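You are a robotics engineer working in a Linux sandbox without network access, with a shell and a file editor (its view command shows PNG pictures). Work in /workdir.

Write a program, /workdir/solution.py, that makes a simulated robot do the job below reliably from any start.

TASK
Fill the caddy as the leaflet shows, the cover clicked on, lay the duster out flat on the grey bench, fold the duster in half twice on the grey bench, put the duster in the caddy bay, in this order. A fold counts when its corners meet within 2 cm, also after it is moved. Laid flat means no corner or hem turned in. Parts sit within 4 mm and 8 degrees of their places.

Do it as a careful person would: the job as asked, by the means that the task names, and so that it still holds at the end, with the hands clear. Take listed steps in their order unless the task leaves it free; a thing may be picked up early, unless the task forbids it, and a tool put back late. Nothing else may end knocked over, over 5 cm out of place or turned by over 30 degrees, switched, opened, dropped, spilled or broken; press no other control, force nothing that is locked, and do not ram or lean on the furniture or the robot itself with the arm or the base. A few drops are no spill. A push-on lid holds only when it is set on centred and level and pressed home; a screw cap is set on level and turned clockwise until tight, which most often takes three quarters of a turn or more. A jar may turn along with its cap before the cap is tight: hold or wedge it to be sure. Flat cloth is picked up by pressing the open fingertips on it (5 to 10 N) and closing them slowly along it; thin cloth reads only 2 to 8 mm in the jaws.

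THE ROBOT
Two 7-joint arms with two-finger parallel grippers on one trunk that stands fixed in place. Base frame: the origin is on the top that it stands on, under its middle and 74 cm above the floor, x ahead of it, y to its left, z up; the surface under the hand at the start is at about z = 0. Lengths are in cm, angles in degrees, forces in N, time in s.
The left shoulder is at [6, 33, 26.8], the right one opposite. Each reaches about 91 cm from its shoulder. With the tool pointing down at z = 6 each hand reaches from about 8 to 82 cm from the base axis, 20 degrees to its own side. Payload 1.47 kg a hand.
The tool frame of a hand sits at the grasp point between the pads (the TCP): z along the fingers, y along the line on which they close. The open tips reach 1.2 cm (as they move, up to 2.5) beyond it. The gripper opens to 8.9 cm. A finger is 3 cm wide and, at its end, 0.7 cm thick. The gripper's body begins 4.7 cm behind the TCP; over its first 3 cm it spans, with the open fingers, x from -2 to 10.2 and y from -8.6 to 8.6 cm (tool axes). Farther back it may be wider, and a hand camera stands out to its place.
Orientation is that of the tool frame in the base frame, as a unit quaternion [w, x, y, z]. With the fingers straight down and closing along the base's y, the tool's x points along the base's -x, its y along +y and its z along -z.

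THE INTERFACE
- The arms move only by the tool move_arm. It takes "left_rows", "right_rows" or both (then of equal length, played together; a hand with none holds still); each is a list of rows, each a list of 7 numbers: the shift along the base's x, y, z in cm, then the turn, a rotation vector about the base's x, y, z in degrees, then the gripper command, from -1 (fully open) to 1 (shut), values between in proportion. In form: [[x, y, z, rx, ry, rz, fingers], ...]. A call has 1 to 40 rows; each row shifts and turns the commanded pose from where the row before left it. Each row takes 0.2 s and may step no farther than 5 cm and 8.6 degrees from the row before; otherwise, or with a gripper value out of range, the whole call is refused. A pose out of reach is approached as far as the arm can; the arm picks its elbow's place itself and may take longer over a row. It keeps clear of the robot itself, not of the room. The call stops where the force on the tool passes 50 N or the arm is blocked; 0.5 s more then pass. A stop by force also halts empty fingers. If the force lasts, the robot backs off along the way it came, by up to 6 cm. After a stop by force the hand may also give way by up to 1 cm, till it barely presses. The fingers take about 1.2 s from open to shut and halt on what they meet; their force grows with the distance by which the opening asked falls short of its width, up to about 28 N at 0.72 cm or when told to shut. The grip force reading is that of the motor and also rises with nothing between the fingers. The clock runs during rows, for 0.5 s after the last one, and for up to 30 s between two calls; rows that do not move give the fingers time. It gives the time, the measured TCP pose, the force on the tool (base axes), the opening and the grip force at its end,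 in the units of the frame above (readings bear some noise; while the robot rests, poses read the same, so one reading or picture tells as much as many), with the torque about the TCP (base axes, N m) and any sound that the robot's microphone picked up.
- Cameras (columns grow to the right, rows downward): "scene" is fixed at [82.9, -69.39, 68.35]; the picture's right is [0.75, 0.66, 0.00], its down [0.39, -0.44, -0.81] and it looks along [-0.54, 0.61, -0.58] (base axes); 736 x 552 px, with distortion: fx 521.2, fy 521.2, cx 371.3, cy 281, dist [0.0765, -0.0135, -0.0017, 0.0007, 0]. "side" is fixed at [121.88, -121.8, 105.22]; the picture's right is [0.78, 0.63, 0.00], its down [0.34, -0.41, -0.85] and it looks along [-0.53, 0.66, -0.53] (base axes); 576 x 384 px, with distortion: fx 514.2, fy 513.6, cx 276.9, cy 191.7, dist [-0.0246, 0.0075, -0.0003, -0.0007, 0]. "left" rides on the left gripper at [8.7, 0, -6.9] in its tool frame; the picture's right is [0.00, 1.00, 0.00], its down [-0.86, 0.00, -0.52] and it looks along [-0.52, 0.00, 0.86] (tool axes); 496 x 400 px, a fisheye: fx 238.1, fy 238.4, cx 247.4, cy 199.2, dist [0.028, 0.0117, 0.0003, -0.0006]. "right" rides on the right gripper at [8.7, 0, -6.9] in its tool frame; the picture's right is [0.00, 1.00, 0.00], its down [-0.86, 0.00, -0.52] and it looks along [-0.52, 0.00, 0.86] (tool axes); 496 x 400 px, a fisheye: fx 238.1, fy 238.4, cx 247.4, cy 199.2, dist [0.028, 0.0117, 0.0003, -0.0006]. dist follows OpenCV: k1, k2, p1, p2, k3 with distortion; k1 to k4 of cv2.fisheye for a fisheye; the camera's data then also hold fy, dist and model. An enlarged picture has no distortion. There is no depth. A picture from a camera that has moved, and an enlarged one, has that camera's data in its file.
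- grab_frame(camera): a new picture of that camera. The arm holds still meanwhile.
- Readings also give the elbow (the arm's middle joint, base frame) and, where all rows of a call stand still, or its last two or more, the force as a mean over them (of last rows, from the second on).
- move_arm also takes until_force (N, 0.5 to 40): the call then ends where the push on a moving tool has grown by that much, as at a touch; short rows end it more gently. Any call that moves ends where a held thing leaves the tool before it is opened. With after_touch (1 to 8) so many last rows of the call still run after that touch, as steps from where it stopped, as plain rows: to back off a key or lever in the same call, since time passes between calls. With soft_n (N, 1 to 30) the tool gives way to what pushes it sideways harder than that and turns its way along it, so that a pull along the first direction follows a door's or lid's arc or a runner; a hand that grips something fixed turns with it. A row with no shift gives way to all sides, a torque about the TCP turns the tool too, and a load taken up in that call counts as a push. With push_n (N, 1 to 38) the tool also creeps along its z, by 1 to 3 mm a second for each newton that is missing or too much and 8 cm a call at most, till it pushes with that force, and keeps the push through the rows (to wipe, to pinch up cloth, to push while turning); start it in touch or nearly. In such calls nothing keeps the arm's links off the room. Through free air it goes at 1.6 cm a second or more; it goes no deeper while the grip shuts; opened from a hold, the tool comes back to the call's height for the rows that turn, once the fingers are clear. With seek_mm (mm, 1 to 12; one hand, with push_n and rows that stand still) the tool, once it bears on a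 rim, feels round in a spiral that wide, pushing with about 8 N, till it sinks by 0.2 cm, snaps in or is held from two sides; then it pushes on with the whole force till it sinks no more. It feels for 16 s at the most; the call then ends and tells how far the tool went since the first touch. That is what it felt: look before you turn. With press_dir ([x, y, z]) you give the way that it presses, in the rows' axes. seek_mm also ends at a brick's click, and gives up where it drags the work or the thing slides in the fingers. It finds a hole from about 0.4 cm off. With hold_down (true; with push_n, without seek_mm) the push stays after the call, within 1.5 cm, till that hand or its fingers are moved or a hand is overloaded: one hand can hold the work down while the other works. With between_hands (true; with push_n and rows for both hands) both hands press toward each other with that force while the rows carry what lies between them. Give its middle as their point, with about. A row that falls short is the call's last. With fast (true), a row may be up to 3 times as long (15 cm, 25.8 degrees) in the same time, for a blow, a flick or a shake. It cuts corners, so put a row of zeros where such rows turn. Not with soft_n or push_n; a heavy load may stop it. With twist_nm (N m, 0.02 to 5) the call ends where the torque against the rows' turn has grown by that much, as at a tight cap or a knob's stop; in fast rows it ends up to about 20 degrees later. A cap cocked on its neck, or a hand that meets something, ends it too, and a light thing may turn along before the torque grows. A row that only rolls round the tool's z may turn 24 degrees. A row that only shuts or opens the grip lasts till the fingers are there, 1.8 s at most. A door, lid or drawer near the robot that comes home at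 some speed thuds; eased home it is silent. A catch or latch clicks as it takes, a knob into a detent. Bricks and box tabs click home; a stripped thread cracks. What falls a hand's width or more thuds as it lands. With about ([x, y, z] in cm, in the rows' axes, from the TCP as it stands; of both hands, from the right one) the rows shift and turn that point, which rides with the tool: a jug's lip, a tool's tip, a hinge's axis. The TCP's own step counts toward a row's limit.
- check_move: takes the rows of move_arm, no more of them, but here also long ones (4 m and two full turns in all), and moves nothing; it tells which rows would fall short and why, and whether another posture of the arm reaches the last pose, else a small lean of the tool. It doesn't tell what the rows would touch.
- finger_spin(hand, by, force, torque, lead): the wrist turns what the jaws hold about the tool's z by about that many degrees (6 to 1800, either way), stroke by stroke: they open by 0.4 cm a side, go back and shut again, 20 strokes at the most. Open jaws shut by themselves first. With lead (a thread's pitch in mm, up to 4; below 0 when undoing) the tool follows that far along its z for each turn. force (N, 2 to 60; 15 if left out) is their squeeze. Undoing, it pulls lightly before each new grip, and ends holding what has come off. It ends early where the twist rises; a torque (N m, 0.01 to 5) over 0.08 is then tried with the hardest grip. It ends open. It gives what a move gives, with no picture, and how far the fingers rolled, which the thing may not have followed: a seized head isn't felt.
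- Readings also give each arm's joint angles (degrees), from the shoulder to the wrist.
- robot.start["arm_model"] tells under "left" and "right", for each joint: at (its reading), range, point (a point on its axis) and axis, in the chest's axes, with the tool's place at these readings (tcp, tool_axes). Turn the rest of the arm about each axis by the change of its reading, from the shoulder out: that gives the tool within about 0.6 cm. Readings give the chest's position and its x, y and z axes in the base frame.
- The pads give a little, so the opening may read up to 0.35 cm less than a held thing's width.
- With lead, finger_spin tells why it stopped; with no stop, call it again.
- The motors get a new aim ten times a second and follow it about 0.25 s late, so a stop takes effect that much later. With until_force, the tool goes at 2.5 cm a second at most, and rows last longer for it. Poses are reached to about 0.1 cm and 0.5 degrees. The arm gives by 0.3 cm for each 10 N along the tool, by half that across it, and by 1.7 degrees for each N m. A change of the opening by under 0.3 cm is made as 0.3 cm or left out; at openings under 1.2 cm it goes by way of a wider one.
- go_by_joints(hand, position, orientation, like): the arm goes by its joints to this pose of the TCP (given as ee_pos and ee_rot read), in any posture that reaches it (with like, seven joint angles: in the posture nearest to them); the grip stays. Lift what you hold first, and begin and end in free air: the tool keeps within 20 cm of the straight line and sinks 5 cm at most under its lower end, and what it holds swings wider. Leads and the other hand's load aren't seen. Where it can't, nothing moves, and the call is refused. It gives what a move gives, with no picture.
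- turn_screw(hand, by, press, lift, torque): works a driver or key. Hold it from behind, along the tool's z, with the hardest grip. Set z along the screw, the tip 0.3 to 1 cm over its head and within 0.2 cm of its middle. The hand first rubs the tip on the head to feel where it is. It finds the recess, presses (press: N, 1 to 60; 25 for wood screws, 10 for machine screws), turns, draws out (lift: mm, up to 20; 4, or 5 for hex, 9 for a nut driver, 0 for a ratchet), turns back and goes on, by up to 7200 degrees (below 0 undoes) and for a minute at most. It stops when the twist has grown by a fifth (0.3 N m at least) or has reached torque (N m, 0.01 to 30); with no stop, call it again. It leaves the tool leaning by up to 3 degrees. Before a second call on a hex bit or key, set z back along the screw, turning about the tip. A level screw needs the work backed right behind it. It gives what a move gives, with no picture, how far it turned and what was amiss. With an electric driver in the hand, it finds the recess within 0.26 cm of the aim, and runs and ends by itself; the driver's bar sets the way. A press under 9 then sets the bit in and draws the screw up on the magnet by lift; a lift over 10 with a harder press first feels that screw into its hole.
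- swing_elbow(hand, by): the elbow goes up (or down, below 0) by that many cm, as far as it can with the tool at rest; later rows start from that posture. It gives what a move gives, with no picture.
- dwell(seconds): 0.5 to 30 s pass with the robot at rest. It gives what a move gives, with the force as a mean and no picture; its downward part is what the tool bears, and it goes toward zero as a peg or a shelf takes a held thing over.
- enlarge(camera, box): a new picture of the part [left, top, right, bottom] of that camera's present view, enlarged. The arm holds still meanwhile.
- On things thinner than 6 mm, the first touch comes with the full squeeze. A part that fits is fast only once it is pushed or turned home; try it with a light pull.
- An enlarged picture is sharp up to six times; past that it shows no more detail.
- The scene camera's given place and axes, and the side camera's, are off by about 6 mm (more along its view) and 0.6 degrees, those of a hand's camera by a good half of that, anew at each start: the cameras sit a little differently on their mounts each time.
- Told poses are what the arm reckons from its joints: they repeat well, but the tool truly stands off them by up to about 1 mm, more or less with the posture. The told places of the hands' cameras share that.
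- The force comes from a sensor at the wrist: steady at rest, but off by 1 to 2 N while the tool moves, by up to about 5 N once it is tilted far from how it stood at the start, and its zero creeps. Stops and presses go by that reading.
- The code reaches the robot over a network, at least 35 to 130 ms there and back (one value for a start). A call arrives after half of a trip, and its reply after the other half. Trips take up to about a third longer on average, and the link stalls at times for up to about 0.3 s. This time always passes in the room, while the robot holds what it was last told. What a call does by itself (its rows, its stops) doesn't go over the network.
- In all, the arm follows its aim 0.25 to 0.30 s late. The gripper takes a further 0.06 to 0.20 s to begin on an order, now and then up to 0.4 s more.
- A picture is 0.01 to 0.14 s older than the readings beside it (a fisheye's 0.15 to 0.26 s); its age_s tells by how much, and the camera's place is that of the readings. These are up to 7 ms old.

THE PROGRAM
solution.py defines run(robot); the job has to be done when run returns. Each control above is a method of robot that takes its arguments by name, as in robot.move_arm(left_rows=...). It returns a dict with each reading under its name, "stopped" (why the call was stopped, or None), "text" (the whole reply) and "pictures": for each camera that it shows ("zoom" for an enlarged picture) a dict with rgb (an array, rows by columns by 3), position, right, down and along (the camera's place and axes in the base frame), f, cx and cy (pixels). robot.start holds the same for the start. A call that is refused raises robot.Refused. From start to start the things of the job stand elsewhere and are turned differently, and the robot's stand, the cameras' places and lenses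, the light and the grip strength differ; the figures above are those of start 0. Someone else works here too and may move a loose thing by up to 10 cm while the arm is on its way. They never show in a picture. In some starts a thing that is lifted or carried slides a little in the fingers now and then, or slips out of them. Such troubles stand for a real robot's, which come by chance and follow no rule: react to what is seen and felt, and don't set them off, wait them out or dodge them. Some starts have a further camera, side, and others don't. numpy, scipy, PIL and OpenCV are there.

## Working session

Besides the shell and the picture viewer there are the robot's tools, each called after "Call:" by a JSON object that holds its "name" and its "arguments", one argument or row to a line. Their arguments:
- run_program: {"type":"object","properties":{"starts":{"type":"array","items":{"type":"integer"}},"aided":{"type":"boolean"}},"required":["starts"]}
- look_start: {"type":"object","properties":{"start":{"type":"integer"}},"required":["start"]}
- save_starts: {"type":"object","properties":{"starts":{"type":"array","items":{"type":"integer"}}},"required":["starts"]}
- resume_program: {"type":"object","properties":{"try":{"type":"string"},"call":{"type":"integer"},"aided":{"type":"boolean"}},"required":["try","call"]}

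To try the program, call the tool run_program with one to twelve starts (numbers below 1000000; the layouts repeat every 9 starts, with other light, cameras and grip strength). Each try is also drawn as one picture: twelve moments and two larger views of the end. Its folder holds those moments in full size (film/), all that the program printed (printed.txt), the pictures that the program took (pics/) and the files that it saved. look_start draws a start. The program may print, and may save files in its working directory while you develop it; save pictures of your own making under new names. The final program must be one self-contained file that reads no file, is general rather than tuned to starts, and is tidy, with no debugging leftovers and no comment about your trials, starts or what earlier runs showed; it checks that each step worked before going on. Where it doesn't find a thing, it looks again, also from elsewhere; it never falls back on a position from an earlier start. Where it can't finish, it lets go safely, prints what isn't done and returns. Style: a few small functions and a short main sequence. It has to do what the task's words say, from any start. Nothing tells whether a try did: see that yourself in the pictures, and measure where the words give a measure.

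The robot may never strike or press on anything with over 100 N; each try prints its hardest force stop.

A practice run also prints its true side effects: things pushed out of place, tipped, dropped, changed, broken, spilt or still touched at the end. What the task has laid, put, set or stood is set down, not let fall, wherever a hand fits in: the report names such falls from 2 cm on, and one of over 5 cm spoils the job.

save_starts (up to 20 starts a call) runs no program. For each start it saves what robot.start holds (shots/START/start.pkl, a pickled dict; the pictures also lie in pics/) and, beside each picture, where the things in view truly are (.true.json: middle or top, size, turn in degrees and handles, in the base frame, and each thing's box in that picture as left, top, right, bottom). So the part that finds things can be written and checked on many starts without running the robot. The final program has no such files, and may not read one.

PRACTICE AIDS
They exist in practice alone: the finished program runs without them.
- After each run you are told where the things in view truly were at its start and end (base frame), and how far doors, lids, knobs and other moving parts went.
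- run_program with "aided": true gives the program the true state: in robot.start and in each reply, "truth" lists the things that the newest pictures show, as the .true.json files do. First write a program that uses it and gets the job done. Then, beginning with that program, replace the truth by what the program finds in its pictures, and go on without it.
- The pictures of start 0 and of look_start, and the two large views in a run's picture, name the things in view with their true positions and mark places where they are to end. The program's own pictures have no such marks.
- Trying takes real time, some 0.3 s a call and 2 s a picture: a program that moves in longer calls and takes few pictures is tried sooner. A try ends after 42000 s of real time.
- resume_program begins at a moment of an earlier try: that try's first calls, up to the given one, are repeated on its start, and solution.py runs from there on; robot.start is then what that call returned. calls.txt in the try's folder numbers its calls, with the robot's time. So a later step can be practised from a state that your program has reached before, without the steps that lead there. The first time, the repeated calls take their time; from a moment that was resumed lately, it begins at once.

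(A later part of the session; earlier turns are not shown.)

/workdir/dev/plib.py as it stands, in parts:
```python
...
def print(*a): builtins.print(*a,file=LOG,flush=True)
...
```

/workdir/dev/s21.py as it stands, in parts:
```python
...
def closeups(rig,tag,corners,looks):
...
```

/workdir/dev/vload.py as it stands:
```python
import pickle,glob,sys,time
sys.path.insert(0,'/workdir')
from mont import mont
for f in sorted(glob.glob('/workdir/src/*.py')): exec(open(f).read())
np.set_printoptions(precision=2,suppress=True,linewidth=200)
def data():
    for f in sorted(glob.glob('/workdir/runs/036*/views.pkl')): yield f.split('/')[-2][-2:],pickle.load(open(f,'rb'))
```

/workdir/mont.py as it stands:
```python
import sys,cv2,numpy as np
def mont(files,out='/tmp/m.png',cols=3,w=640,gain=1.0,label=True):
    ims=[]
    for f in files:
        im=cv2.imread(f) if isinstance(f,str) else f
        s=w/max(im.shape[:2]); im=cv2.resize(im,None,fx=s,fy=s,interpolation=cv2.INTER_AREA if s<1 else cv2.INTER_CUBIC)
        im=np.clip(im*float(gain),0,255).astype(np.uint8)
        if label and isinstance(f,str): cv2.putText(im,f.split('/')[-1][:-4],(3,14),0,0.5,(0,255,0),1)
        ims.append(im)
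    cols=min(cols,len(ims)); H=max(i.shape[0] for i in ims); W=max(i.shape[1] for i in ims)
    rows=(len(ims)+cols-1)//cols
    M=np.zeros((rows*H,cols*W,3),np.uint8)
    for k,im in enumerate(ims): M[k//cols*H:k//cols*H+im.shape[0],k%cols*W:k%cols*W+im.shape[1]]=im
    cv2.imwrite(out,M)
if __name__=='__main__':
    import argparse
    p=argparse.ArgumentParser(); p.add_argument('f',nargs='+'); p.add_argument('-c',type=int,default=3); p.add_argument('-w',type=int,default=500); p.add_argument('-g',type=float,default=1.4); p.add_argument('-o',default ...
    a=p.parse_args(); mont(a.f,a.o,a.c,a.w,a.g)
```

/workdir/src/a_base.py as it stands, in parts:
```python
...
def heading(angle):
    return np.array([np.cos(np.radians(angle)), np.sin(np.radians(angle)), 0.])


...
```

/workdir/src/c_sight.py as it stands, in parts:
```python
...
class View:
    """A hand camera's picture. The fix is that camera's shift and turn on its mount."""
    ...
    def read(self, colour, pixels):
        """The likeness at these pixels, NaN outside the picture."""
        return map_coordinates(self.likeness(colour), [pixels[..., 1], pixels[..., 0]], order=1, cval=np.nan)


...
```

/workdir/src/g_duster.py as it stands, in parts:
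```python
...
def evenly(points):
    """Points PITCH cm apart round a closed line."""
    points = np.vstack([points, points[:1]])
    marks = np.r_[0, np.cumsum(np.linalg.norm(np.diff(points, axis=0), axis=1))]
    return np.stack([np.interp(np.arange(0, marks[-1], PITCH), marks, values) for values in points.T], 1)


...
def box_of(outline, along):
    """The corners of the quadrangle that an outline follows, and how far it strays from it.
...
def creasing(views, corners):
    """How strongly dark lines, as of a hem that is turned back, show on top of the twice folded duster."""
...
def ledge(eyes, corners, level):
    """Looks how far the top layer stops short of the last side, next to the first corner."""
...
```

View /tmp/m.png

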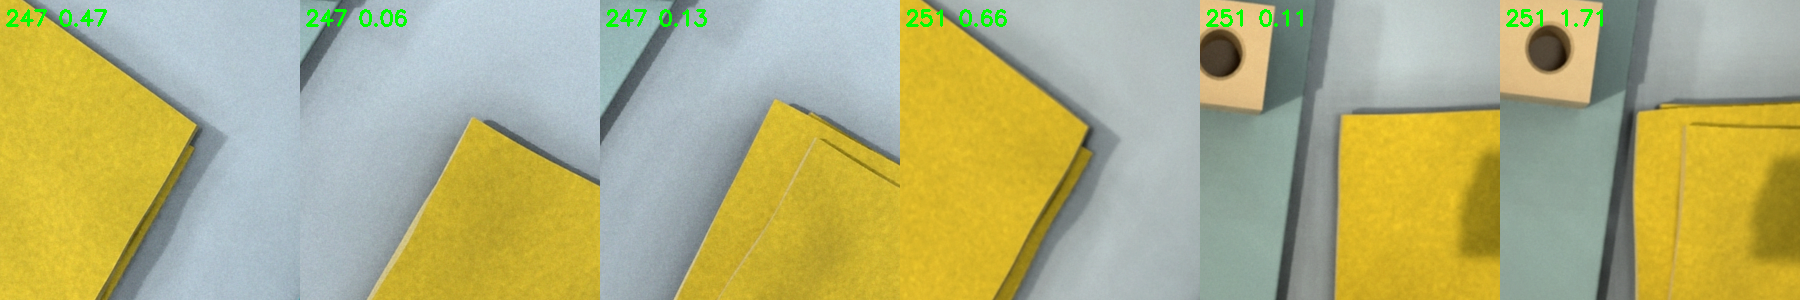

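```bash
cd /workdir && cat > dev/lg4.py <<'EOF'
exec(open('/workdir/dev/vload.py').read())
class E: pass
def trial(pic,hand,fix,c,level):
  r=[]
  for f in (lambda x:np.log(x[...,:2].sum(2)),lambda x:np.log(x.sum(2)),lambda x:np.log(x[...,1:].sum(2)),lambda x:np.log(x).mean(2)):
    V=View(pic,hand,fix); V.maps['light']=f(V.rgb); e=E(); e.peer=lambda *a:V; r.append(ledge(e,c,level))
  return np.array(r)
for d in sorted(glob.glob('/workdir/runs/100*')):
  D=pickle.load(open(d+'/views.pkl','rb'))
  print(d[-3:],*[trial(v['pic'],v['hand'],v['fix'],*v['ledge'][1:]) for v in D if 'ledge' in v])
for s in (233,237):
  print(s,*[trial(c['pic'],c['hand'],c['fix'],c['corners'],2) for c in pickle.load(open('/workdir/runs/099_start%d/closeups.pkl'%s,'rb'))[1:4]])
print('crease')
for d in sorted(glob.glob('/workdir/runs/099*')+glob.glob('/workdir/runs/092*')):
  D=pickle.load(open(d+'/views.pkl','rb')); out=[]
  for i,v in enumerate(D):
    t=[t for t in v['truth'] or [] if t['name']=='duster']
    if 'outline' in v and t and t[0]['lies_open']<.285:
      o=v['outline']; c,st=box_of(evenly(o[ConvexHull(o[:,:2]).vertices]),heading(0))
      if st>2.3: continue
      r=[]
      for f in (lambda x:np.log(x[...,:2].sum(2)),lambda x:np.log(x[...,1:].sum(2))):
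        Vs=[View(w['pic'],w['hand'],w['fix']) for w in D[i-2:i+1]]
        for V in Vs: V.maps['light']=f(V.rgb)
        r.append(creasing(Vs,c))
      out.append('%d/%d'%tuple(1000*np.array(r)))
  print(d[-3:],*out,end='; ')
EOF
python3 dev/lg4.py
```

```text
247 [0.47 0.45 0.42 0.42] [0.06 0.14 0.17 0.18] [0.13 1.94 1.96 1.97]
248 [0.17 0.17 0.15 0.2 ] [0.51 0.57 0.59 0.6 ] [1.87 1.87 1.86 1.85]
249 [0.18 0.15 0.13 0.13] [0.49 0.54 0.56 0.57] [1.89 1.87 1.87 1.87]
250 [0.19 0.16 0.16 0.21] [0.7  0.75 0.75 0.78] [1.89 1.89 1.88 1.86]
251 [0.66 0.64 0.63 0.61] [0.11 0.04 0.13 0.16] [1.71 1.63 1.76 1.78]
252 [0.19 0.17 0.15 0.15] [0.54 0.56 0.59 0.59] [1.96 1.96 1.96 1.96]
253 [0.18 0.16 0.15 0.18] [0.45 0.57 0.6  0.6 ] [1.74 1.72 1.72 1.71]
254 [0.3  0.27 0.27 0.33] [0.38 0.35 0.31 0.41] [2.14 2.14 2.11 2.11]
255 [0.35 0.35 0.32 0.32] [0.28 0.25 0.34 0.36] [1.89 1.8  1.9  1.96]
262 [0.17 0.15 0.14 0.17] [0.44 0.39 0.5  0.52] [2.13 2.13 2.12 2.12]
263 [0.35 0.33 0.3  0.31] [0.13 0.13 0.19 0.22] [1.79 1.77 1.86 1.88]
264 [0.57 0.54 0.54 0.54] [0.15 0.1  0.18 0.19] [1.98 1.96 2.06 2.07]
233 [0.15 1.79 1.79 1.82] [0.15 1.82 1.91 1.94] [0.14 1.44 1.45 1.46]
237 [1.7 1.7 1.7 1.7] [2.   1.99 1.98 1.97] [1.28 1.3  1.3  1.3 ]
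crease
213 14/18 27/27 23/26; 214 20/30 33/41 30/40; 215 17/25 22/28 17/27; 216 17/19 26/27 15/17; 217 239/298 16/17 28/31 12/16 14/17; 218 59/66 78/96 29/41; 219 23/29 24/30 19/25; 220 14/18 24/30 32/36; 221 19/29 28/41 31/40; 222 14/19 31/34 15/20; 223 19/25 21/29 29/35; 224 20/29 29/31 14/20; 225 16/18 14/18 22/24; 226 15/22 21/30 28/32; 227 13/18 15/21 26/28; 228 235/284 259/303 277/337 16/23 27/35 29/34; 229 15/21 34/38 31/35; 230 16/23 29/33 34/39; 231 178/177 193/195 315/364 22/23 24/27 27/26; 233 18/26 23/24 14/22; 236 16/19 32/35 27/27; 237 17/23 25/29 21/24; 245 16/19 16/17 21/23; 246 20/20 28/33 30/33; 
```

```bash
cd /workdir && wc -l src/*.py && cat src/h_fold.py
```

```text
   70 src/a_base.py
  278 src/b_arm.py
  173 src/c_sight.py
   57 src/d_things.py
  106 src/e_eyes.py
  218 src/f_parts.py
  144 src/g_duster.py
  378 src/h_fold.py
   31 src/z_main.py
 1455 total


# ---------------------------------------------------------------- handling the duster

PINCH = 4.5
BITE = .9
HELD = 4.2
LAYER = .45
LOW = 1.5
DOUBLE_PINCH = 4.9, .38
STACK_PINCH = 8.7, .2
INSET = 6
SHORT = 4.8
BAY = np.array([4, 0, .6])
# The duster's sides after no, one and two folds, and how far its outline may stray from them.
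SIZES = [((SIDE, SIDE), 1), ((30, 14.7), 2), ((14.8, 14.8), 2.3)]
OVER_RIM = [(-14, 29, 0, 0), (-14, 11, 0, 0), (-8, 7, 0, 0), (-3.5, 5, 0, 0), (6.9, 4.4, 0, 0), (6.3, 2, 0, 0), (6.3, .8, 0, 0),
            (3.3, 1.5, 0, 8.7), (3.2, 2.8, -15, 8.7), (1.2, 2.8, -15, 8.7), (1.2, 15, 0, 8.7)]
DRAW_BACK = [(10, 20, 0, 0), (10, 4, 0, 0), (10, 1.5, 0, 0), (15.4, 1.5, 0, 0), (14, 2.5, 0, 0), (13, 18, 0, 0)]
PAT = [(-3.2, 18, 0, 8.7), (-3.2, 4, 7, 8.7), (-3.2, .9, 7, 8.7), (-4.7, .9, 7, 5.7), (-3.2, 1.2, 7, 8.7), (-3.2, 5, 7, 8.7)]
TRAIL = [(-2, 36, 0, 0), (-8, 32, 0, 0), (3, 17, 0, 0), (15, 2, 0, 0), (15, -.3, 0, 0), (17, 1.5, 0, 4), (17, 4, 0, 4), (18, 4, 0, 4),
         (18, 15, 0, 4)]
HOLDS = list(product((1, -1), (0, -12, 12, -24, 24)))
ROLLS = {True: [(15, 0), (40, 0)], False: [(15, 0), (30, -15)]}
MILD = [hold for hold in HOLDS if abs(hold[1]) < 20]


def across(outward, side, tilt):
    """Tool axes that close along a direction, with the camera on one side or the other."""
    return down(bearing(outward) + 90 * side, tilt)


def ways_along(origin, ahead, axes, steps):
    """Waypoints for the fingertips, each given as distance ahead, height, forward lean of the wrist and opening."""
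    return [by_tips(origin + far * ahead + z * UP, lean(bearing(ahead), roll) @ axes, width) for far, z, roll, width in steps]


def make_room(rig, eyes):
    """Draws the caddy by its far wall to 2.5 cm from where it stood, if the duster would have to lie right next to it."""
    p, axes = eyes.home, eyes.poses['caddy'][1]
    if (p - lanes(eyes)[0][1]) @ axes[:, 0] < SIDE / 2 + 19 and np.linalg.norm(eyes.poses['caddy'][0] - p) < 2:
        _, stroke = rig.take_up([(abs(hold[1]) / 12, {hand: ways_along(p, axes[:, 0], across(axes[:, 0], *hold), DRAW_BACK)})
                                 for hand, hold in product(HANDS, MILD)], ['caddy'])
        rig.move(part(stroke, 1, 2))
        rig.move(part(stroke, 2, 4), .4, until_force=8)
        rig.move(part(stroke, 4))
        eyes.review_caddy()
    return True


def pinch_ways(hem, outward, hold, width=PINCH, bite=BITE):
    """Four waypoints: down onto the cloth with the outer finger just inside a hem, and up again shut."""
    return ways_along(hem - bite * outward, -outward, across(outward, *hold),
                      [(9, 18, 0, width), (width / 2, 5, 0, width), (width / 2, .5, 0, width), (width - .3, 3.5, 0, 0)])


def set_down_ways(hem, outward, axes, z):
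    """Nine waypoints that put a pinched hem down at a place, undo the pinch and stroke its pleat out."""
    return ways_along(hem - HELD * outward, outward, axes,
                      [(1.3, z + 1.5, 0, 0), (0, z - .3, 0, 0), (0, -.3, 0, 0), (2.3, z, 0, 5), (2.3, 5, 0, 5),
                       (-3.2, 5, 0, 1.3), (-3.2, .2, 0, 1.3), (0, .5, 0, 7.7), (0, 15, 0, 7.7)])


def trail_ways(hem, ahead, axes, roll):
    """Four waypoints that trail the hanging duster ahead, its lower hem coming to lie at a place."""
    return ways_along(hem, ahead, axes, [(3, 33, roll, 0), (-2, 27, roll, 0), (4, 23.3, roll, 0), (20, 6.5, 0, 0)])


def part(stroke, first, last=None):
    return {hand: path[first:last] for hand, path in stroke.items()}


def rub(rig, stroke, force):
    """Presses the fingertips on the cloth at a waypoint, and opens or shuts them along it for the next one.

    Shut fingers first part a little and settle. Then the hand shifts so that the inner finger stays put.
    """
    rig.move(part(stroke, 0, 1), .5, until_force=3)
    first = max(rig.asked[hand] or max(rig.width(hand) + .8, 1.3) for hand in stroke)
    last = max(next(iter(stroke.values()))[1][2], .5)
    widths = np.r_[np.arange(first, max(last, 1.2), np.copysign(.45, last - first)), [last] * 4]
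    rows = {}
    for hand, (here, there, *_) in stroke.items():
        way = unit(at_height(there[0] - here[0], 0))
        rows[hand] = [[0, 0, 0, 0, 0, 0, width] for width in [here[2]] * 4 + [first] * 7] + [
            [*way * abs(now - then) / 2 + (tip_length(now) - tip_length(then)) * UP, 0, 0, 0, now * (now > 1.2)]
            for then, now in zip(widths, widths[1:])]
    rig.play(rows, push_n=force, press_dir=[0, 0, -1])


def pinch(rig, stroke, layers):
    """Takes up so many layers of cloth by a stroke's first waypoints."""
    rig.move(part(stroke, 1, 2))
    rub(rig, part(stroke, 2), 10)
    if any(not LAYER * (layers - .5) < rig.width(hand) < 3 for hand in stroke):
        rub(rig, {hand: [rig.pose(hand), path[2]] for hand, path in stroke.items()}, 7)
        raise Setback('the pinch missed the cloth')


def lay(rig, stroke):
    """Takes the cloth through a stroke whose last three waypoints let go of it."""
    rig.move(part(stroke, 0, -3), 1.5, LAYER / 2)
    rig.move(part(stroke, -3, -2), .4)
    rig.move(part(stroke, -2), 2)


def lay_pressed(rig, stroke, force=7):
    """Takes the cloth through a stroke, and undoes the pinch with the fingertips pressed on it."""
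    rig.move(part(stroke, 0, -3), 1.5, LAYER / 2)
    rub(rig, part(stroke, -3), force)
    rig.move(part(stroke, -1))


def lay_smooth(rig, stroke):
    """Takes the cloth through a stroke that ends with setting its hem down."""
    lay_pressed(rig, part(stroke, 0, -4))
    lay_pressed(rig, part(stroke, -4), 4)


def spread_paths(corner, inward, along, hem, ahead, asides):
    """The (cost, path) options for a hand that takes a corner, with the trailing at each of two distances aside."""
    for hold, later, (roll, last) in product(HOLDS, HOLDS, ROLLS[ahead[0] > 0]):
        axes = lean(bearing(ahead), last) @ across(ahead, *later)
        path = pinch_ways(corner + 1.5 * along, -inward, hold)
        path += ways_along(corner + 1.5 * along, inward, path[0][1], [(7, 13, 0, 0)])
        narrow, wide = (trail_ways(hem + aside, ahead, axes, roll) + set_down_ways(hem + aside + SIDE * ahead, ahead, axes, LOW)
                        for aside in asides)
        path = [(*wide[0][:2], PINCH)] + path[1:] + narrow + narrow[3::-1] + wide
        twist = Rotation.from_matrix(axes @ path[1][1].T).magnitude()
        if twist < 2.6:
            yield twist + 2 * (hold[0] != later[0]) + (abs(hold[1]) + abs(later[1]) + roll / 4 + abs(last)) / 40, path


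def spreads(rig, squares, tips):
    """The strokes that could lay the duster out by the two ends of a hem, on the best of the squares that will do."""
    (_, first, (onward, first_in)), (_, second, (second_in, back)) = tips
    corners = (first, first_in, onward), (second, second_in, back)
    narrow = np.linalg.norm(np.subtract(*(corner + HELD * inward + 1.5 * along for corner, inward, along in corners))) / 2
    options = []
    for (cost, place, away), sign in product(squares, (1, -1)):
        ahead, left = sign * away, np.cross(UP, away)
        if len(options) < 80 and unit(np.cross(second - first, UP)) @ ahead > -.4:
            paths = {hand: list(spread_paths(*corner, place - SIDE / 2 * ahead, ahead,
                                             np.outer([np.clip(narrow - .5, 7, 12), 14], side * left)))
                     for hand, side, corner in zip(HANDS, (1, -1), corners[::-sign])}
            options += [(cost + extra, stroke, place, ahead) for extra, stroke in rig.pairs(paths)]
    return options


def spread(rig, eyes, options):
    """Lifts the duster with both hands, pulls it taut between them and lays it out."""
    _, stroke, place, ahead = rig.take_up(options)
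    pinch(rig, stroke, 1)
    eyes.duster, eyes.trailed = place, ahead
    rig.move(part(stroke, 3, 6), 2.5, LAYER / 2)
    rig.move(part(stroke, 22, 23), .4, LAYER / 2, until_force=2)
    narrow, wide = (np.linalg.norm(stroke['left'][k][0] - stroke['right'][k][0]) for k in (5, 22))
    share = max(np.linalg.norm(rig.pose('left')[0] - rig.pose('right')[0]) - .6 - narrow, 0) / (wide - narrow)
    lay_smooth(rig, {h: [between(*ways, share) for ways in zip(path[6:18], path[23:])] for h, path in stroke.items()})


def first_fold_paths(hem, onward, spine, ahead):
    """The (cost, path) options for a hand that lifts the duster by the middle of a hem and trails both halves out."""
    for (side, tilt), later, roll in product(HOLDS, (0, -12, 12), (45, 30)):
        path = pinch_ways(hem, onward, (side, tilt), bite=-PINCH / 2)
        path += ways_along(hem, onward, path[0][1], [(-2, 16, 0, 0)])
        path += ways_along(spine, ahead, across(ahead, side, tilt + later), [
            (-24, 16, 0, 0), (-12, 11.5, roll / 2, 0), (-3, 3.5, roll, 0), (0, 1.3, roll, 0),
            (-.5, 2, roll, 3), (3, 7, roll, 3), (3, 16, 10, 3)])
        yield abs(tilt) / 25 + abs(later) / 12 + (45 - roll) / 7, path


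def first_folds(rig, squares, corners):
    """The strokes that could fold the flat duster."""
    options, hems = [], (corners + np.roll(corners, -1, 0)) / 2
    hems += 1.5 * unit(corners.mean(0) - hems)
    for (cost, place, away), sign in product(squares, (1, -1)):
        ahead, left = sign * away, np.cross(UP, away)
        if len(options) < 160:
            ends = np.roll(hems, -np.argmax(hems @ left), 0)[::2]
            onward, half = sign * np.cross(unit(ends[0] - ends[1]), UP), np.linalg.norm(ends[0] - ends[1]) / 2 - .3
            strip = place + [(-3, 15, 0), (-3, -15, 0), (12, -15, 0), (12, 15, 0)] @ turn(UP, bearing(ahead)).T
            cost += sum(2 for order in ORDERS if not rig.choose(second_folds(strip[order])))
            paths = {hand: list(first_fold_paths(end, onward, place + 12 * ahead + side * half * left, ahead))
                     for hand, end, side in zip(HANDS, ends, (1, -1))}
            options += [(cost + extra, stroke, -ahead) for extra, stroke in rig.pairs(paths)]
    return options


def fold_once(rig, eyes, corners):
    """Folds the flat duster. Gives the way that the hems come to face."""
    _, stroke, way = rig.take_up(first_folds(rig, lanes(eyes), corners))
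    pinch(rig, stroke, 1)
    lay(rig, part(stroke, 3))
    return way


def second_folds(corners):
    """The strokes that could fold a strip's second side onto its last, where the pinched hem flips flat as it is let go."""
    start, end = corners[1:3].mean(0), corners[::3].mean(0)
    ahead = unit(end - start)
    for hand, (side, tilt), later in product(HANDS, HOLDS, (0, -12, 12)):
        axes = across(-ahead, side, tilt + later)
        path = pinch_ways(start, -ahead, (side, tilt), *DOUBLE_PINCH)
        path += ways_along(start, ahead, axes, [(8.6, 7, 12, 0), (15.6, 9.5, 28, 0)])
        path += ways_along(end - SHORT * ahead, ahead, axes,
                           [(-3.3, 7, 35, 0), (0, 3, 35, 0), (-.9, 3.7, 35, 3.2), (2, 7.5, 35, 3.2), (2, 15, 15, 3.2)])
        yield abs(tilt) / 25 + abs(later) / 8, {hand: path}


def fold_again(rig, eyes, corners):
    """Folds the strip, best by the end where its lower layer sticks out: that one has the longer way round the fold."""
    ledges = [ledge(eyes, corners[order], .8) for order in ORDERS]
    _, stroke, eyes.order = rig.take_up((cost + 20 * width, stroke, order) for width, order in zip(ledges, ORDERS)
                                        for cost, stroke in second_folds(corners[order]))
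    pinch(rig, stroke, 2)
    lay(rig, part(stroke, 3))


def sweeps(corners):
    """The strokes that could brush a turned-back hem out toward the first side."""
    ahead = facing(corners)
    for hand, hold in product(HANDS, MILD):
        steps = [(-12, 18, 0, 1.5), (-12, 3.8, 0, 1.5), (-8, 3, 0, 1.5), (.5, 2.8, 0, 1.5), (.5, 15, 0, 1.5)]
        yield abs(hold[1]) / 12, {hand: ways_along(.4 * corners[0] + .6 * corners[1], ahead, across(ahead, *hold), steps)}


def carries(rig, cost, hand, lift, paths, ignore=()):
    """The option, if any is safe, of a lifting stroke and the best of some strokes to go on with."""
    now = rig.posture(hand, lift[-1])
    best = rig.choose([(cost + np.abs(rig.posture(hand, path[0]) - now).max() / 120, {hand: path}) for path in paths], ignore)
    return [(best[0], {hand: lift}, best[1])] if best else []


def carry(rig, eyes, options, layers):
    """Lifts the duster with one hand and lays it down elsewhere. Gives the turn that it got."""
    options = list(options)
    _, lift, onward = rig.take_up(options, [] if rig.choose(options) else ['caddy'])
    pinch(rig, lift, layers)
    rig.move(part(lift, 3), 1.5, LAYER / 2)
    rig.begin(onward)
    hand, = lift
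    eyes.duster = at_height(onward[hand][-7][0], 0)
    lay_pressed(rig, part(onward, 0, -2))
    rig.move(part(onward, -2, -1), .4)
    rig.move(part(onward, -1))
    return onward[hand][0][1] @ lift[hand][0][1].T


def pat(rig, corners):
    """Pats the hems that the second fold brought together: one finger rests on the duster, the other pushes its edge."""
    outward = unit(corners[0] - corners[1])
    edge = corners[0] - 1.3 * facing(corners)
    options = [(abs(hold[1]) / 12, {hand: ways_along(edge, outward, across(outward, *hold), PAT)})
               for hand, hold in product(HANDS, MILD)]
    if rig.choose(options):
        _, stroke = rig.take_up(options)
        rig.move(part(stroke, 1, 2))
        rig.move(part(stroke, 2), .3)


def shelvings(rig, eyes, corners):
    """The ways to lift the folded duster next to its loose corners and trail it into the bay, those away from the bottle."""
    hem, outward = corners[0] + INSET * unit(corners[1] - corners[0]), facing(corners)
    p, axes = eyes.poses['caddy']
    frames = [(ahead, np.cross(ahead, normal(corners))) for ahead in (axes[:, 1], -axes[:, 0], -axes[:, 1])]
    for hand, hold in product(HANDS, MILD):
        lift = pinch_ways(hem, outward, hold, *STACK_PINCH)
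        lift += ways_along(hem, -outward, lift[0][1], [(13, 11, 0, 0), (13, 29, 0, 0)])
        yield from carries(rig, abs(hold[1]) / 12, hand, lift, [
            ways_along(p + axes @ BAY + .3 * aside, ahead, across(ahead, *hold), OVER_RIM)
            for ahead, aside in frames if (ahead + aside) @ axes @ (-1, 1, 0) < 1], ['caddy'])


def nudges(eyes, corners):
    """The strokes that could slide the duster's loose corners snug into a corner of the bay."""
    p, axes = eyes.poses['caddy']
    hems = unit(corners[0] + corners[1] - corners[2] - corners[3])
    twist = turn(UP, (bearing(axes[:, 0]) - bearing(hems) + 45) % 90 - 45)
    sides = np.array([hems, np.cross(hems, normal(corners))])
    start = corners[0] - (6, 4.8) @ sides
    end = at_height(p + axes @ BAY, 0) + twist @ ((1.6, 5.75) @ sides)
    for hand, hold in product(HANDS, MILD):
        axes = across(hems, *hold)
        yield abs(hold[1]) / 12, {hand: [by_tips(start + z * UP, axes, 8.7) for z in (18, 6, 1.5)]
                                  + [by_tips(end + z * UP, twist @ axes, 8.7) for z in (2.7, 18)]}


def nudge(rig, eyes, corners):
    _, stroke = rig.take_up(nudges(eyes, corners), ['caddy'])
    rig.move(part(stroke, 1, 2))
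    rig.move(part(stroke, 2, 3), .5, until_force=3)
    rig.move(part(stroke, 3, 4), .3, push_n=4, press_dir=[0, 0, -1])
    rig.move(part(stroke, 4))


def hauls(rig, eyes, outline, loose):
    """The ways to lift the top layer alone, best by a loose corner, so that the duster falls open, and trail it over the bench."""
    (_, place, away), *_ = lanes(eyes)
    for (like, corner, (along, inward)), hand, hold in product(tips_of(outline), HANDS, MILD):
        lift = pinch_ways(corner + 2.2 * along, -inward, hold, min(3 + rig.whim / 2, PINCH), .8)
        lift += ways_along(corner, inward, lift[0][1], [(7, 33, 0, 0)])
        yield from carries(rig, abs(hold[1]) / 12 - like + np.linalg.norm(corner - loose) / 10, hand, lift, [
            ways_along(place, ahead, across(ahead, side, 0), TRAIL)
            for ahead in (turn(UP, 30) @ away, turn(UP, -30) @ away) for side in (1, -1)])


def hem_ends(eyes, outline):
    """Pairs of the outline's pointed places, counter-clockwise, with the doubt that they are the two ends of a hem.

    The hem that trailed in the last laying is the one to trust.
    """
    tips, rated = list(tips_of(outline)), []
    for i, j in permutations(range(len(tips)), 2):
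        (one, here, _), (other, there, _) = tips[i], tips[j]
        length = np.linalg.norm(there - here)
        straight = np.linalg.norm(np.linspace(here, there, 20)[:, None] - outline, axis=2).min(1).max() < 2
        passed = sum(max(0, 1 + tip[0] / 1.5) for tip in (tips * 2)[i + 1:j + len(tips) * (j < i)])
        if 14 < length < SIDE + 2:
            rated.append((3 * passed - one - other - 2 * (straight and length > SIDE - 3) + (here + there) @ eyes.trailed / 20
                          + eyes.rig.chance.random() * eyes.rig.whim / 4, (tips[i], tips[j])))
    return sorted(rated, key=lambda entry: entry[0])


def open_out(rig, eyes, outline, loose, folded):
    """Spreads the duster with both hands. If it is folded, stays doubled or is out of their reach, one shakes it out."""
    squares, options, areas = lanes(eyes), [], eyes.areas
    areas.append(cv2.contourArea(outline[:, :2].astype(np.float32)) / SIDE ** 2)
    doubled = folded or rig.whim % 4 == 3 or len(areas) > 3 and max(areas[-3:]) < min(max(areas[:-3]) + .08, .7)
    for doubt, tips in hem_ends(eyes, outline):
        if not doubled and all(cost > 3 * doubt + 4 for cost, *_ in options):
            options += [(cost + 3 * doubt, *rest) for cost, *rest in spreads(rig, squares, tips)]
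    if options:
        spread(rig, eyes, options)
    else:
        areas.clear()
        carry(rig, eyes, hauls(rig, eyes, outline, loose), 1)


def tend_duster(rig, eyes, steps):
    """Looks at the duster and takes it one step further; steps lists those made since it lay flat."""
    folds = steps.count('folded')
    outline, views = see_duster(eyes, 1.8 if folds == 2 else .3)
    if folds == 2:
        outline = evenly(outline[ConvexHull(outline[:, :2]).vertices])
    corners, stray = box_of(outline, eyes.hems)
    corners = corners[eyes.order if folds == 2 else ORDERS[0]]
    sides, slack = SIZES[folds]
    stray = max(stray, *np.abs(np.linalg.norm(corners - np.roll(corners, -1, 0), axis=1) - sides * 2))
    creased = folds == 2 and 'nudged' not in steps and creasing(views, corners) > .08
    p, axes = eyes.poses['caddy']
    outside = np.abs((outline - p) @ axes - BAY).max() - 10.2
    spoilt = stray > slack or rig.whim > (1 if creased else 3)
    if folds == 2 and outside > 3 and not spoilt and not creased:
        spoilt = ledge(eyes, corners, 2) > 2.25 + .2 * eyes.refolds
    if spoilt:
        open_out(rig, eyes, outline, corners[0], folds > 0)
        eyes.refolds += folds == 2
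        steps.clear()
    elif folds == 0:
        eyes.hems = fold_once(rig, eyes, corners)
        steps.append('folded')
    elif folds == 1:
        fold_again(rig, eyes, corners)
        steps.append('folded')
    elif creased:
        rig.move(rig.take_up(sweeps(np.roll(corners, 1, 0)), ['caddy'])[1], 1.5)
        raise Setback('a hem was turned back')
    elif outside > 3:
        eyes.review_caddy()
        pat(rig, corners)
        eyes.hems = carry(rig, eyes, shelvings(rig, eyes, corners), 4) @ eyes.hems
    elif outside > 0 or 'nudged' not in steps:
        steps.append('nudged')
        nudge(rig, eyes, corners)
    else:
        return True
    return False
```

```bash
cd /workdir && cat src/z_main.py src/c_sight.py
```

```text
# ---------------------------------------------------------------- the job

def persist(rig, what, tries, step, *arguments):
    """Repeats a step till it tells that it is done, letting go after each setback."""
    rig.whim = 0
    for _ in range(tries):
        try:
            if step(*arguments):
                return True
            rig.whim = 0
        except (Setback, rig.robot.Refused) as setback:
            print(f'Setback ({what}): {setback}')
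            rig.whim += 1
            rig.let_go()
    print(f'Not done: {what}')
    return False


def fill_caddy(rig, eyes):
    return (persist(rig, 'finding the caddy and the board', 4, eyes.survey)
            and all(persist(rig, f'placing the {name}', 12, stow, rig, eyes, name) for name in PARTS))


def run(robot):
    rig = Rig(robot)
    eyes = Eyes(rig)
    if fill_caddy(rig, eyes):
        persist(rig, 'making room', 1, make_room, rig, eyes)
        persist(rig, 'folding and stowing the duster', 60, tend_duster, rig, eyes, [])

# ---------------------------------------------------------------- pictures

# Hue, its spread and the least strength of each colour, after balancing on the grey bench.
COLOURS = {'red': (0, 11, .33), 'orange': (20, 8.5, .35), 'wood': (33, 7, .18), 'yellow': (46, 9, .3),
           'green': (148, 26, .04), 'teal': (179, 13, .23), 'blue': (203, 12, .27)}


class View:
    """A hand camera's picture. The fix is that camera's shift and turn on its mount."""

    def __init__(self, picture, hand, fix):
        self.picture, self.hand, self.fix = picture, hand, fix
        self.origin = np.array(picture['position'])
        self.axes = np.array([picture['right'], picture['down'], picture['along']])
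        rgb = cv2.GaussianBlur(picture['rgb'].astype(np.float32), (0, 0), .8) + 4
        grey = rgb[(rgb.min(2) > .7 * rgb.max(2)) & (rgb.max(2) > 40)]
        if len(grey):
            rgb /= np.median(grey / grey.mean(1, keepdims=True), axis=0)
        self.rgb, self.maps = rgb, {}

    def local(self, points):
        return ((points - self.origin) @ self.axes.T - self.fix[:3]) @ turn(self.fix[3:], 1)

    def project(self, points):
        ray, picture = self.local(points), self.picture
        scale = 1 / np.maximum(ray[..., 2], 1e-3)
        if picture.get('model') == 'fisheye':
            aside = np.hypot(ray[..., 0], ray[..., 1]) + 1e-9
            angle = np.arctan2(aside, ray[..., 2])
            scale = angle * np.polyval([*picture['dist'][::-1], 1], angle ** 2) / aside
        focus = picture['f'], picture.get('fy', picture['f'])
        return ray[..., :2] * scale[..., None] * focus + (picture['cx'], picture['cy'])

    def likeness(self, colour):
        """A picture that is higher by about 1 where it has this colour."""
        if colour not in self.maps:
            red, green, blue = np.moveaxis(self.rgb, 2, 0)
            if colour == 'white':
                self.maps[colour] = 3.5 * np.log(self.rgb.min(2)) - np.clip(11 * np.log(green / red), 0, 1)
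            elif colour == 'light':
                self.maps[colour] = np.log(red + green)
            elif colour == 'dark':
                self.maps[colour] = np.clip(1.6 * np.log(np.median(green) / self.rgb.max(2)) - .8, 0, 1)
            elif colour == 'felt':
                self.maps[colour] = (np.clip(8 * np.log(blue / green), -.5, .5) - 2.2 * np.log(self.rgb.max(2))
                                     - 2 * self.likeness('red'))
            else:
                hue, spread, strength = COLOURS[colour]
                tint = (red - (green + blue) / 2 + .866j * (green - blue)) / self.rgb.max(2) / np.exp(1j * np.radians(hue))
                self.maps[colour] = (np.clip(tint.real / strength - .5, 0, 1)
                                     * np.clip(2.5 - 2 * np.abs(np.angle(tint, deg=True)) / spread, 0, 1))
        return self.maps[colour]

    def read(self, colour, pixels):
        """The likeness at these pixels, NaN outside the picture."""
        return map_coordinates(self.likeness(colour), [pixels[..., 1], pixels[..., 0]], order=1, cval=np.nan)


class Piece:
    """A convex solid of one colour, in the frame of the thing that it belongs to."""

    def __init__(self, colour, points):
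        self.colour, self.points, self.hull = colour, np.array(points), ConvexHull(points)
        self.middle = self.points.mean(0)

    def outline(self, eye):
        """Evenly spaced points on the outline that the eye sees, and its outward normals."""
        front = self.hull.equations @ [*eye, 1] > 0
        facet, corner = np.nonzero(front[:, None] & ~front[self.hull.neighbors])
        start, end = (self.points[self.hull.simplices[facet, corner - k]] for k in (1, 2))
        normals = np.cross(end - start, start - eye)
        lengths = np.linalg.norm(normals, axis=1) / np.linalg.norm(start - eye, axis=1)
        normals = unit(normals * np.sign((normals * (start - self.middle)).sum(1, keepdims=True)))
        marks = np.r_[0, np.cumsum(lengths)]
        count = int(12 * np.sqrt(marks[-1]))
        share, edge = np.modf(np.interp((np.arange(count) + .5) * marks[-1] / count, marks, np.arange(len(marks))))
        edge = edge.astype(int)
        return start[edge] + share[:, None] * (end - start)[edge], normals[edge]

    def met(self, eye, points):
        """How far along the ray to each point it enters this piece (1 at the point, inf if never)."""
        near, far = self.hull.equations @ [*eye, 1], np.c_[points, np.ones(len(points))] @ self.hull.equations.T
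        share = near / (near - far + 1e-12)
        enter, leave = np.where(near > far, share, -np.inf).max(1), np.where(near > far, np.inf, share).min(1)
        return np.where(enter < leave, enter, np.inf)


def barrel(colour, *rings, x=0, y=0):
    return Piece(colour, [radius * heading(a) + (x, y, z) for radius, z in rings for a in range(0, 360, 15)])


def block(colour, length, width, low, high, x=0, y=0):
    return Piece(colour, list(product((x - length / 2, x + length / 2), (y - width / 2, y + width / 2), (low, high))))


def edges(view, pieces, pose, span):
    """Looks across a thing's outline, span cm each way, for the edges in the picture.

    Gives the outline's points and normals, the edges' offsets from them, and how clear the edges are.
    """
    p, axes = pose
    eye, found = (view.origin - p) @ axes, []
    step = max(.025, .6 * np.linalg.norm(eye) / view.picture['f'], span / 25)
    count = int(np.ceil(span / step))
    offsets = step * np.arange(-count - 3, count + 4)
    for piece in pieces:
        points, normals = piece.outline(eye)
        seen = np.ones(len(points), bool)
        for other in pieces:
            if other is not piece:
                seen &= other.met(eye, points + .15 * normals) > (9 if other.colour == piece.colour else .985)
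        points, normals = p + points[seen] @ axes.T, normals[seen] @ axes.T
        line = view.read(piece.colour, view.project(points[:, None] + offsets[:, None] * normals[:, None]))
        drop = sum(weight * (line[:, 3 - k:-3 - k] - line[:, 3 + k:][:, :2 * count + 1])
                   for k, weight in ((1, .25), (2, .45), (3, .3)))
        best = np.argmax(np.nan_to_num(drop) * (1 - .4 * (offsets[3:-3] / offsets[-4]) ** 2), 1)
        found.append(np.c_[points, normals, offsets[3:-3][best], np.clip(drop[np.arange(len(best)), best], 0, 1)])
    found = np.concatenate(found)
    found = found[np.isfinite(found[:, 7])]
    return found[:, :3], found[:, 3:6], found[:, 6], found[:, 7]


def fit(views, pieces, pose, loose, spans, fixes=()):
    """Moves a pose, and the cameras' fixes if given, till the outlines lie on the pictures' edges.

    loose tells how freely it may shift along and turn about x, y and z. Gives the pose and a score up to 1.
    """
    p, axes = pose
    slack = np.r_[loose, [.3, .3, .3, .35, .35, .35] * len(fixes)]
    moved = np.r_[np.zeros(6), np.ravel(fixes)]
    for span in spans:
        rows, gaps, weights = [], [], []
        centre = p + axes @ pieces[0].middle
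        for view in views:
            points, normals, offsets, clear = edges(view, pieces, (p, axes), span)
            levers = np.radians(np.cross(points - centre, normals))
            camera = -np.c_[normals @ view.axes.T, np.radians(np.cross(points - view.origin, normals)) @ view.axes.T]
            rows.append(np.hstack([normals, levers] + [camera * (fix is view.fix) for fix in fixes]))
            gaps.append(offsets)
            weights.append(clear ** 2)
        rows, gaps, weights = map(np.concatenate, (rows, gaps, weights))
        change, noise = np.zeros(len(slack)), .05 + span / 4
        for _ in range(5):
            trust = weights / (noise ** 2 + (gaps - rows @ change) ** 2) / 5
            change = np.linalg.solve((rows.T * trust) @ rows + np.diag(slack ** -2.), (rows.T * trust) @ gaps - moved / slack ** 2)
        moved += change
        axes = turn(change[3:6], 1) @ axes
        p = centre + change[:3] - axes @ pieces[0].middle
        for k, fix in enumerate(fixes, 1):
            fix[:] = moved[6 * k:6 * k + 6]
    clear = np.concatenate([edges(view, pieces, (p, axes), spans[-1] / 2)[3] for view in views])
    return (p, axes), clear.sum() / max(len(clear), 20)


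def spots(views, piece, around, radius, heights):
    """The places where two views agree on a patch of a piece's colour and size, each with its long direction."""
    size = np.median(np.ptp(piece.points, axis=0)) / 2
    step = np.clip(size / 2.5, .3, 1.5)
    across = np.arange(-radius, radius, step)
    grid = np.stack(np.meshgrid(around[0] + across, around[1] + across, heights, indexing='ij'), -1)
    cuts = np.array([view.read(piece.colour, view.project(grid)) for view in views])
    seen = np.isfinite(cuts)
    cuts = np.where(seen, cuts, np.median(cuts[seen]) if seen.any() else 0)
    inner, outer = (gaussian_filter(cuts, (0, k * size / step, k * size / step, 0)) for k in (.5, 1.3))
    votes, shared = np.sort((inner - outer) * seen, 0)[-2], np.sort(cuts, 0)[-2]
    while votes.max() > .08:
        best = np.unravel_index(votes.argmax(), votes.shape)
        away = grid - grid[best]
        distance = np.linalg.norm(away, axis=3)
        patch = away[(distance < np.ptp(piece.points, axis=0).max() * .8) & (shared > shared[best] - .5)]
        yield grid[best], bearing(np.linalg.eigh(np.cov(patch[:, :2].T, bias=True))[1][:, 1])
        votes[distance < 2.5 * size] = 0
```

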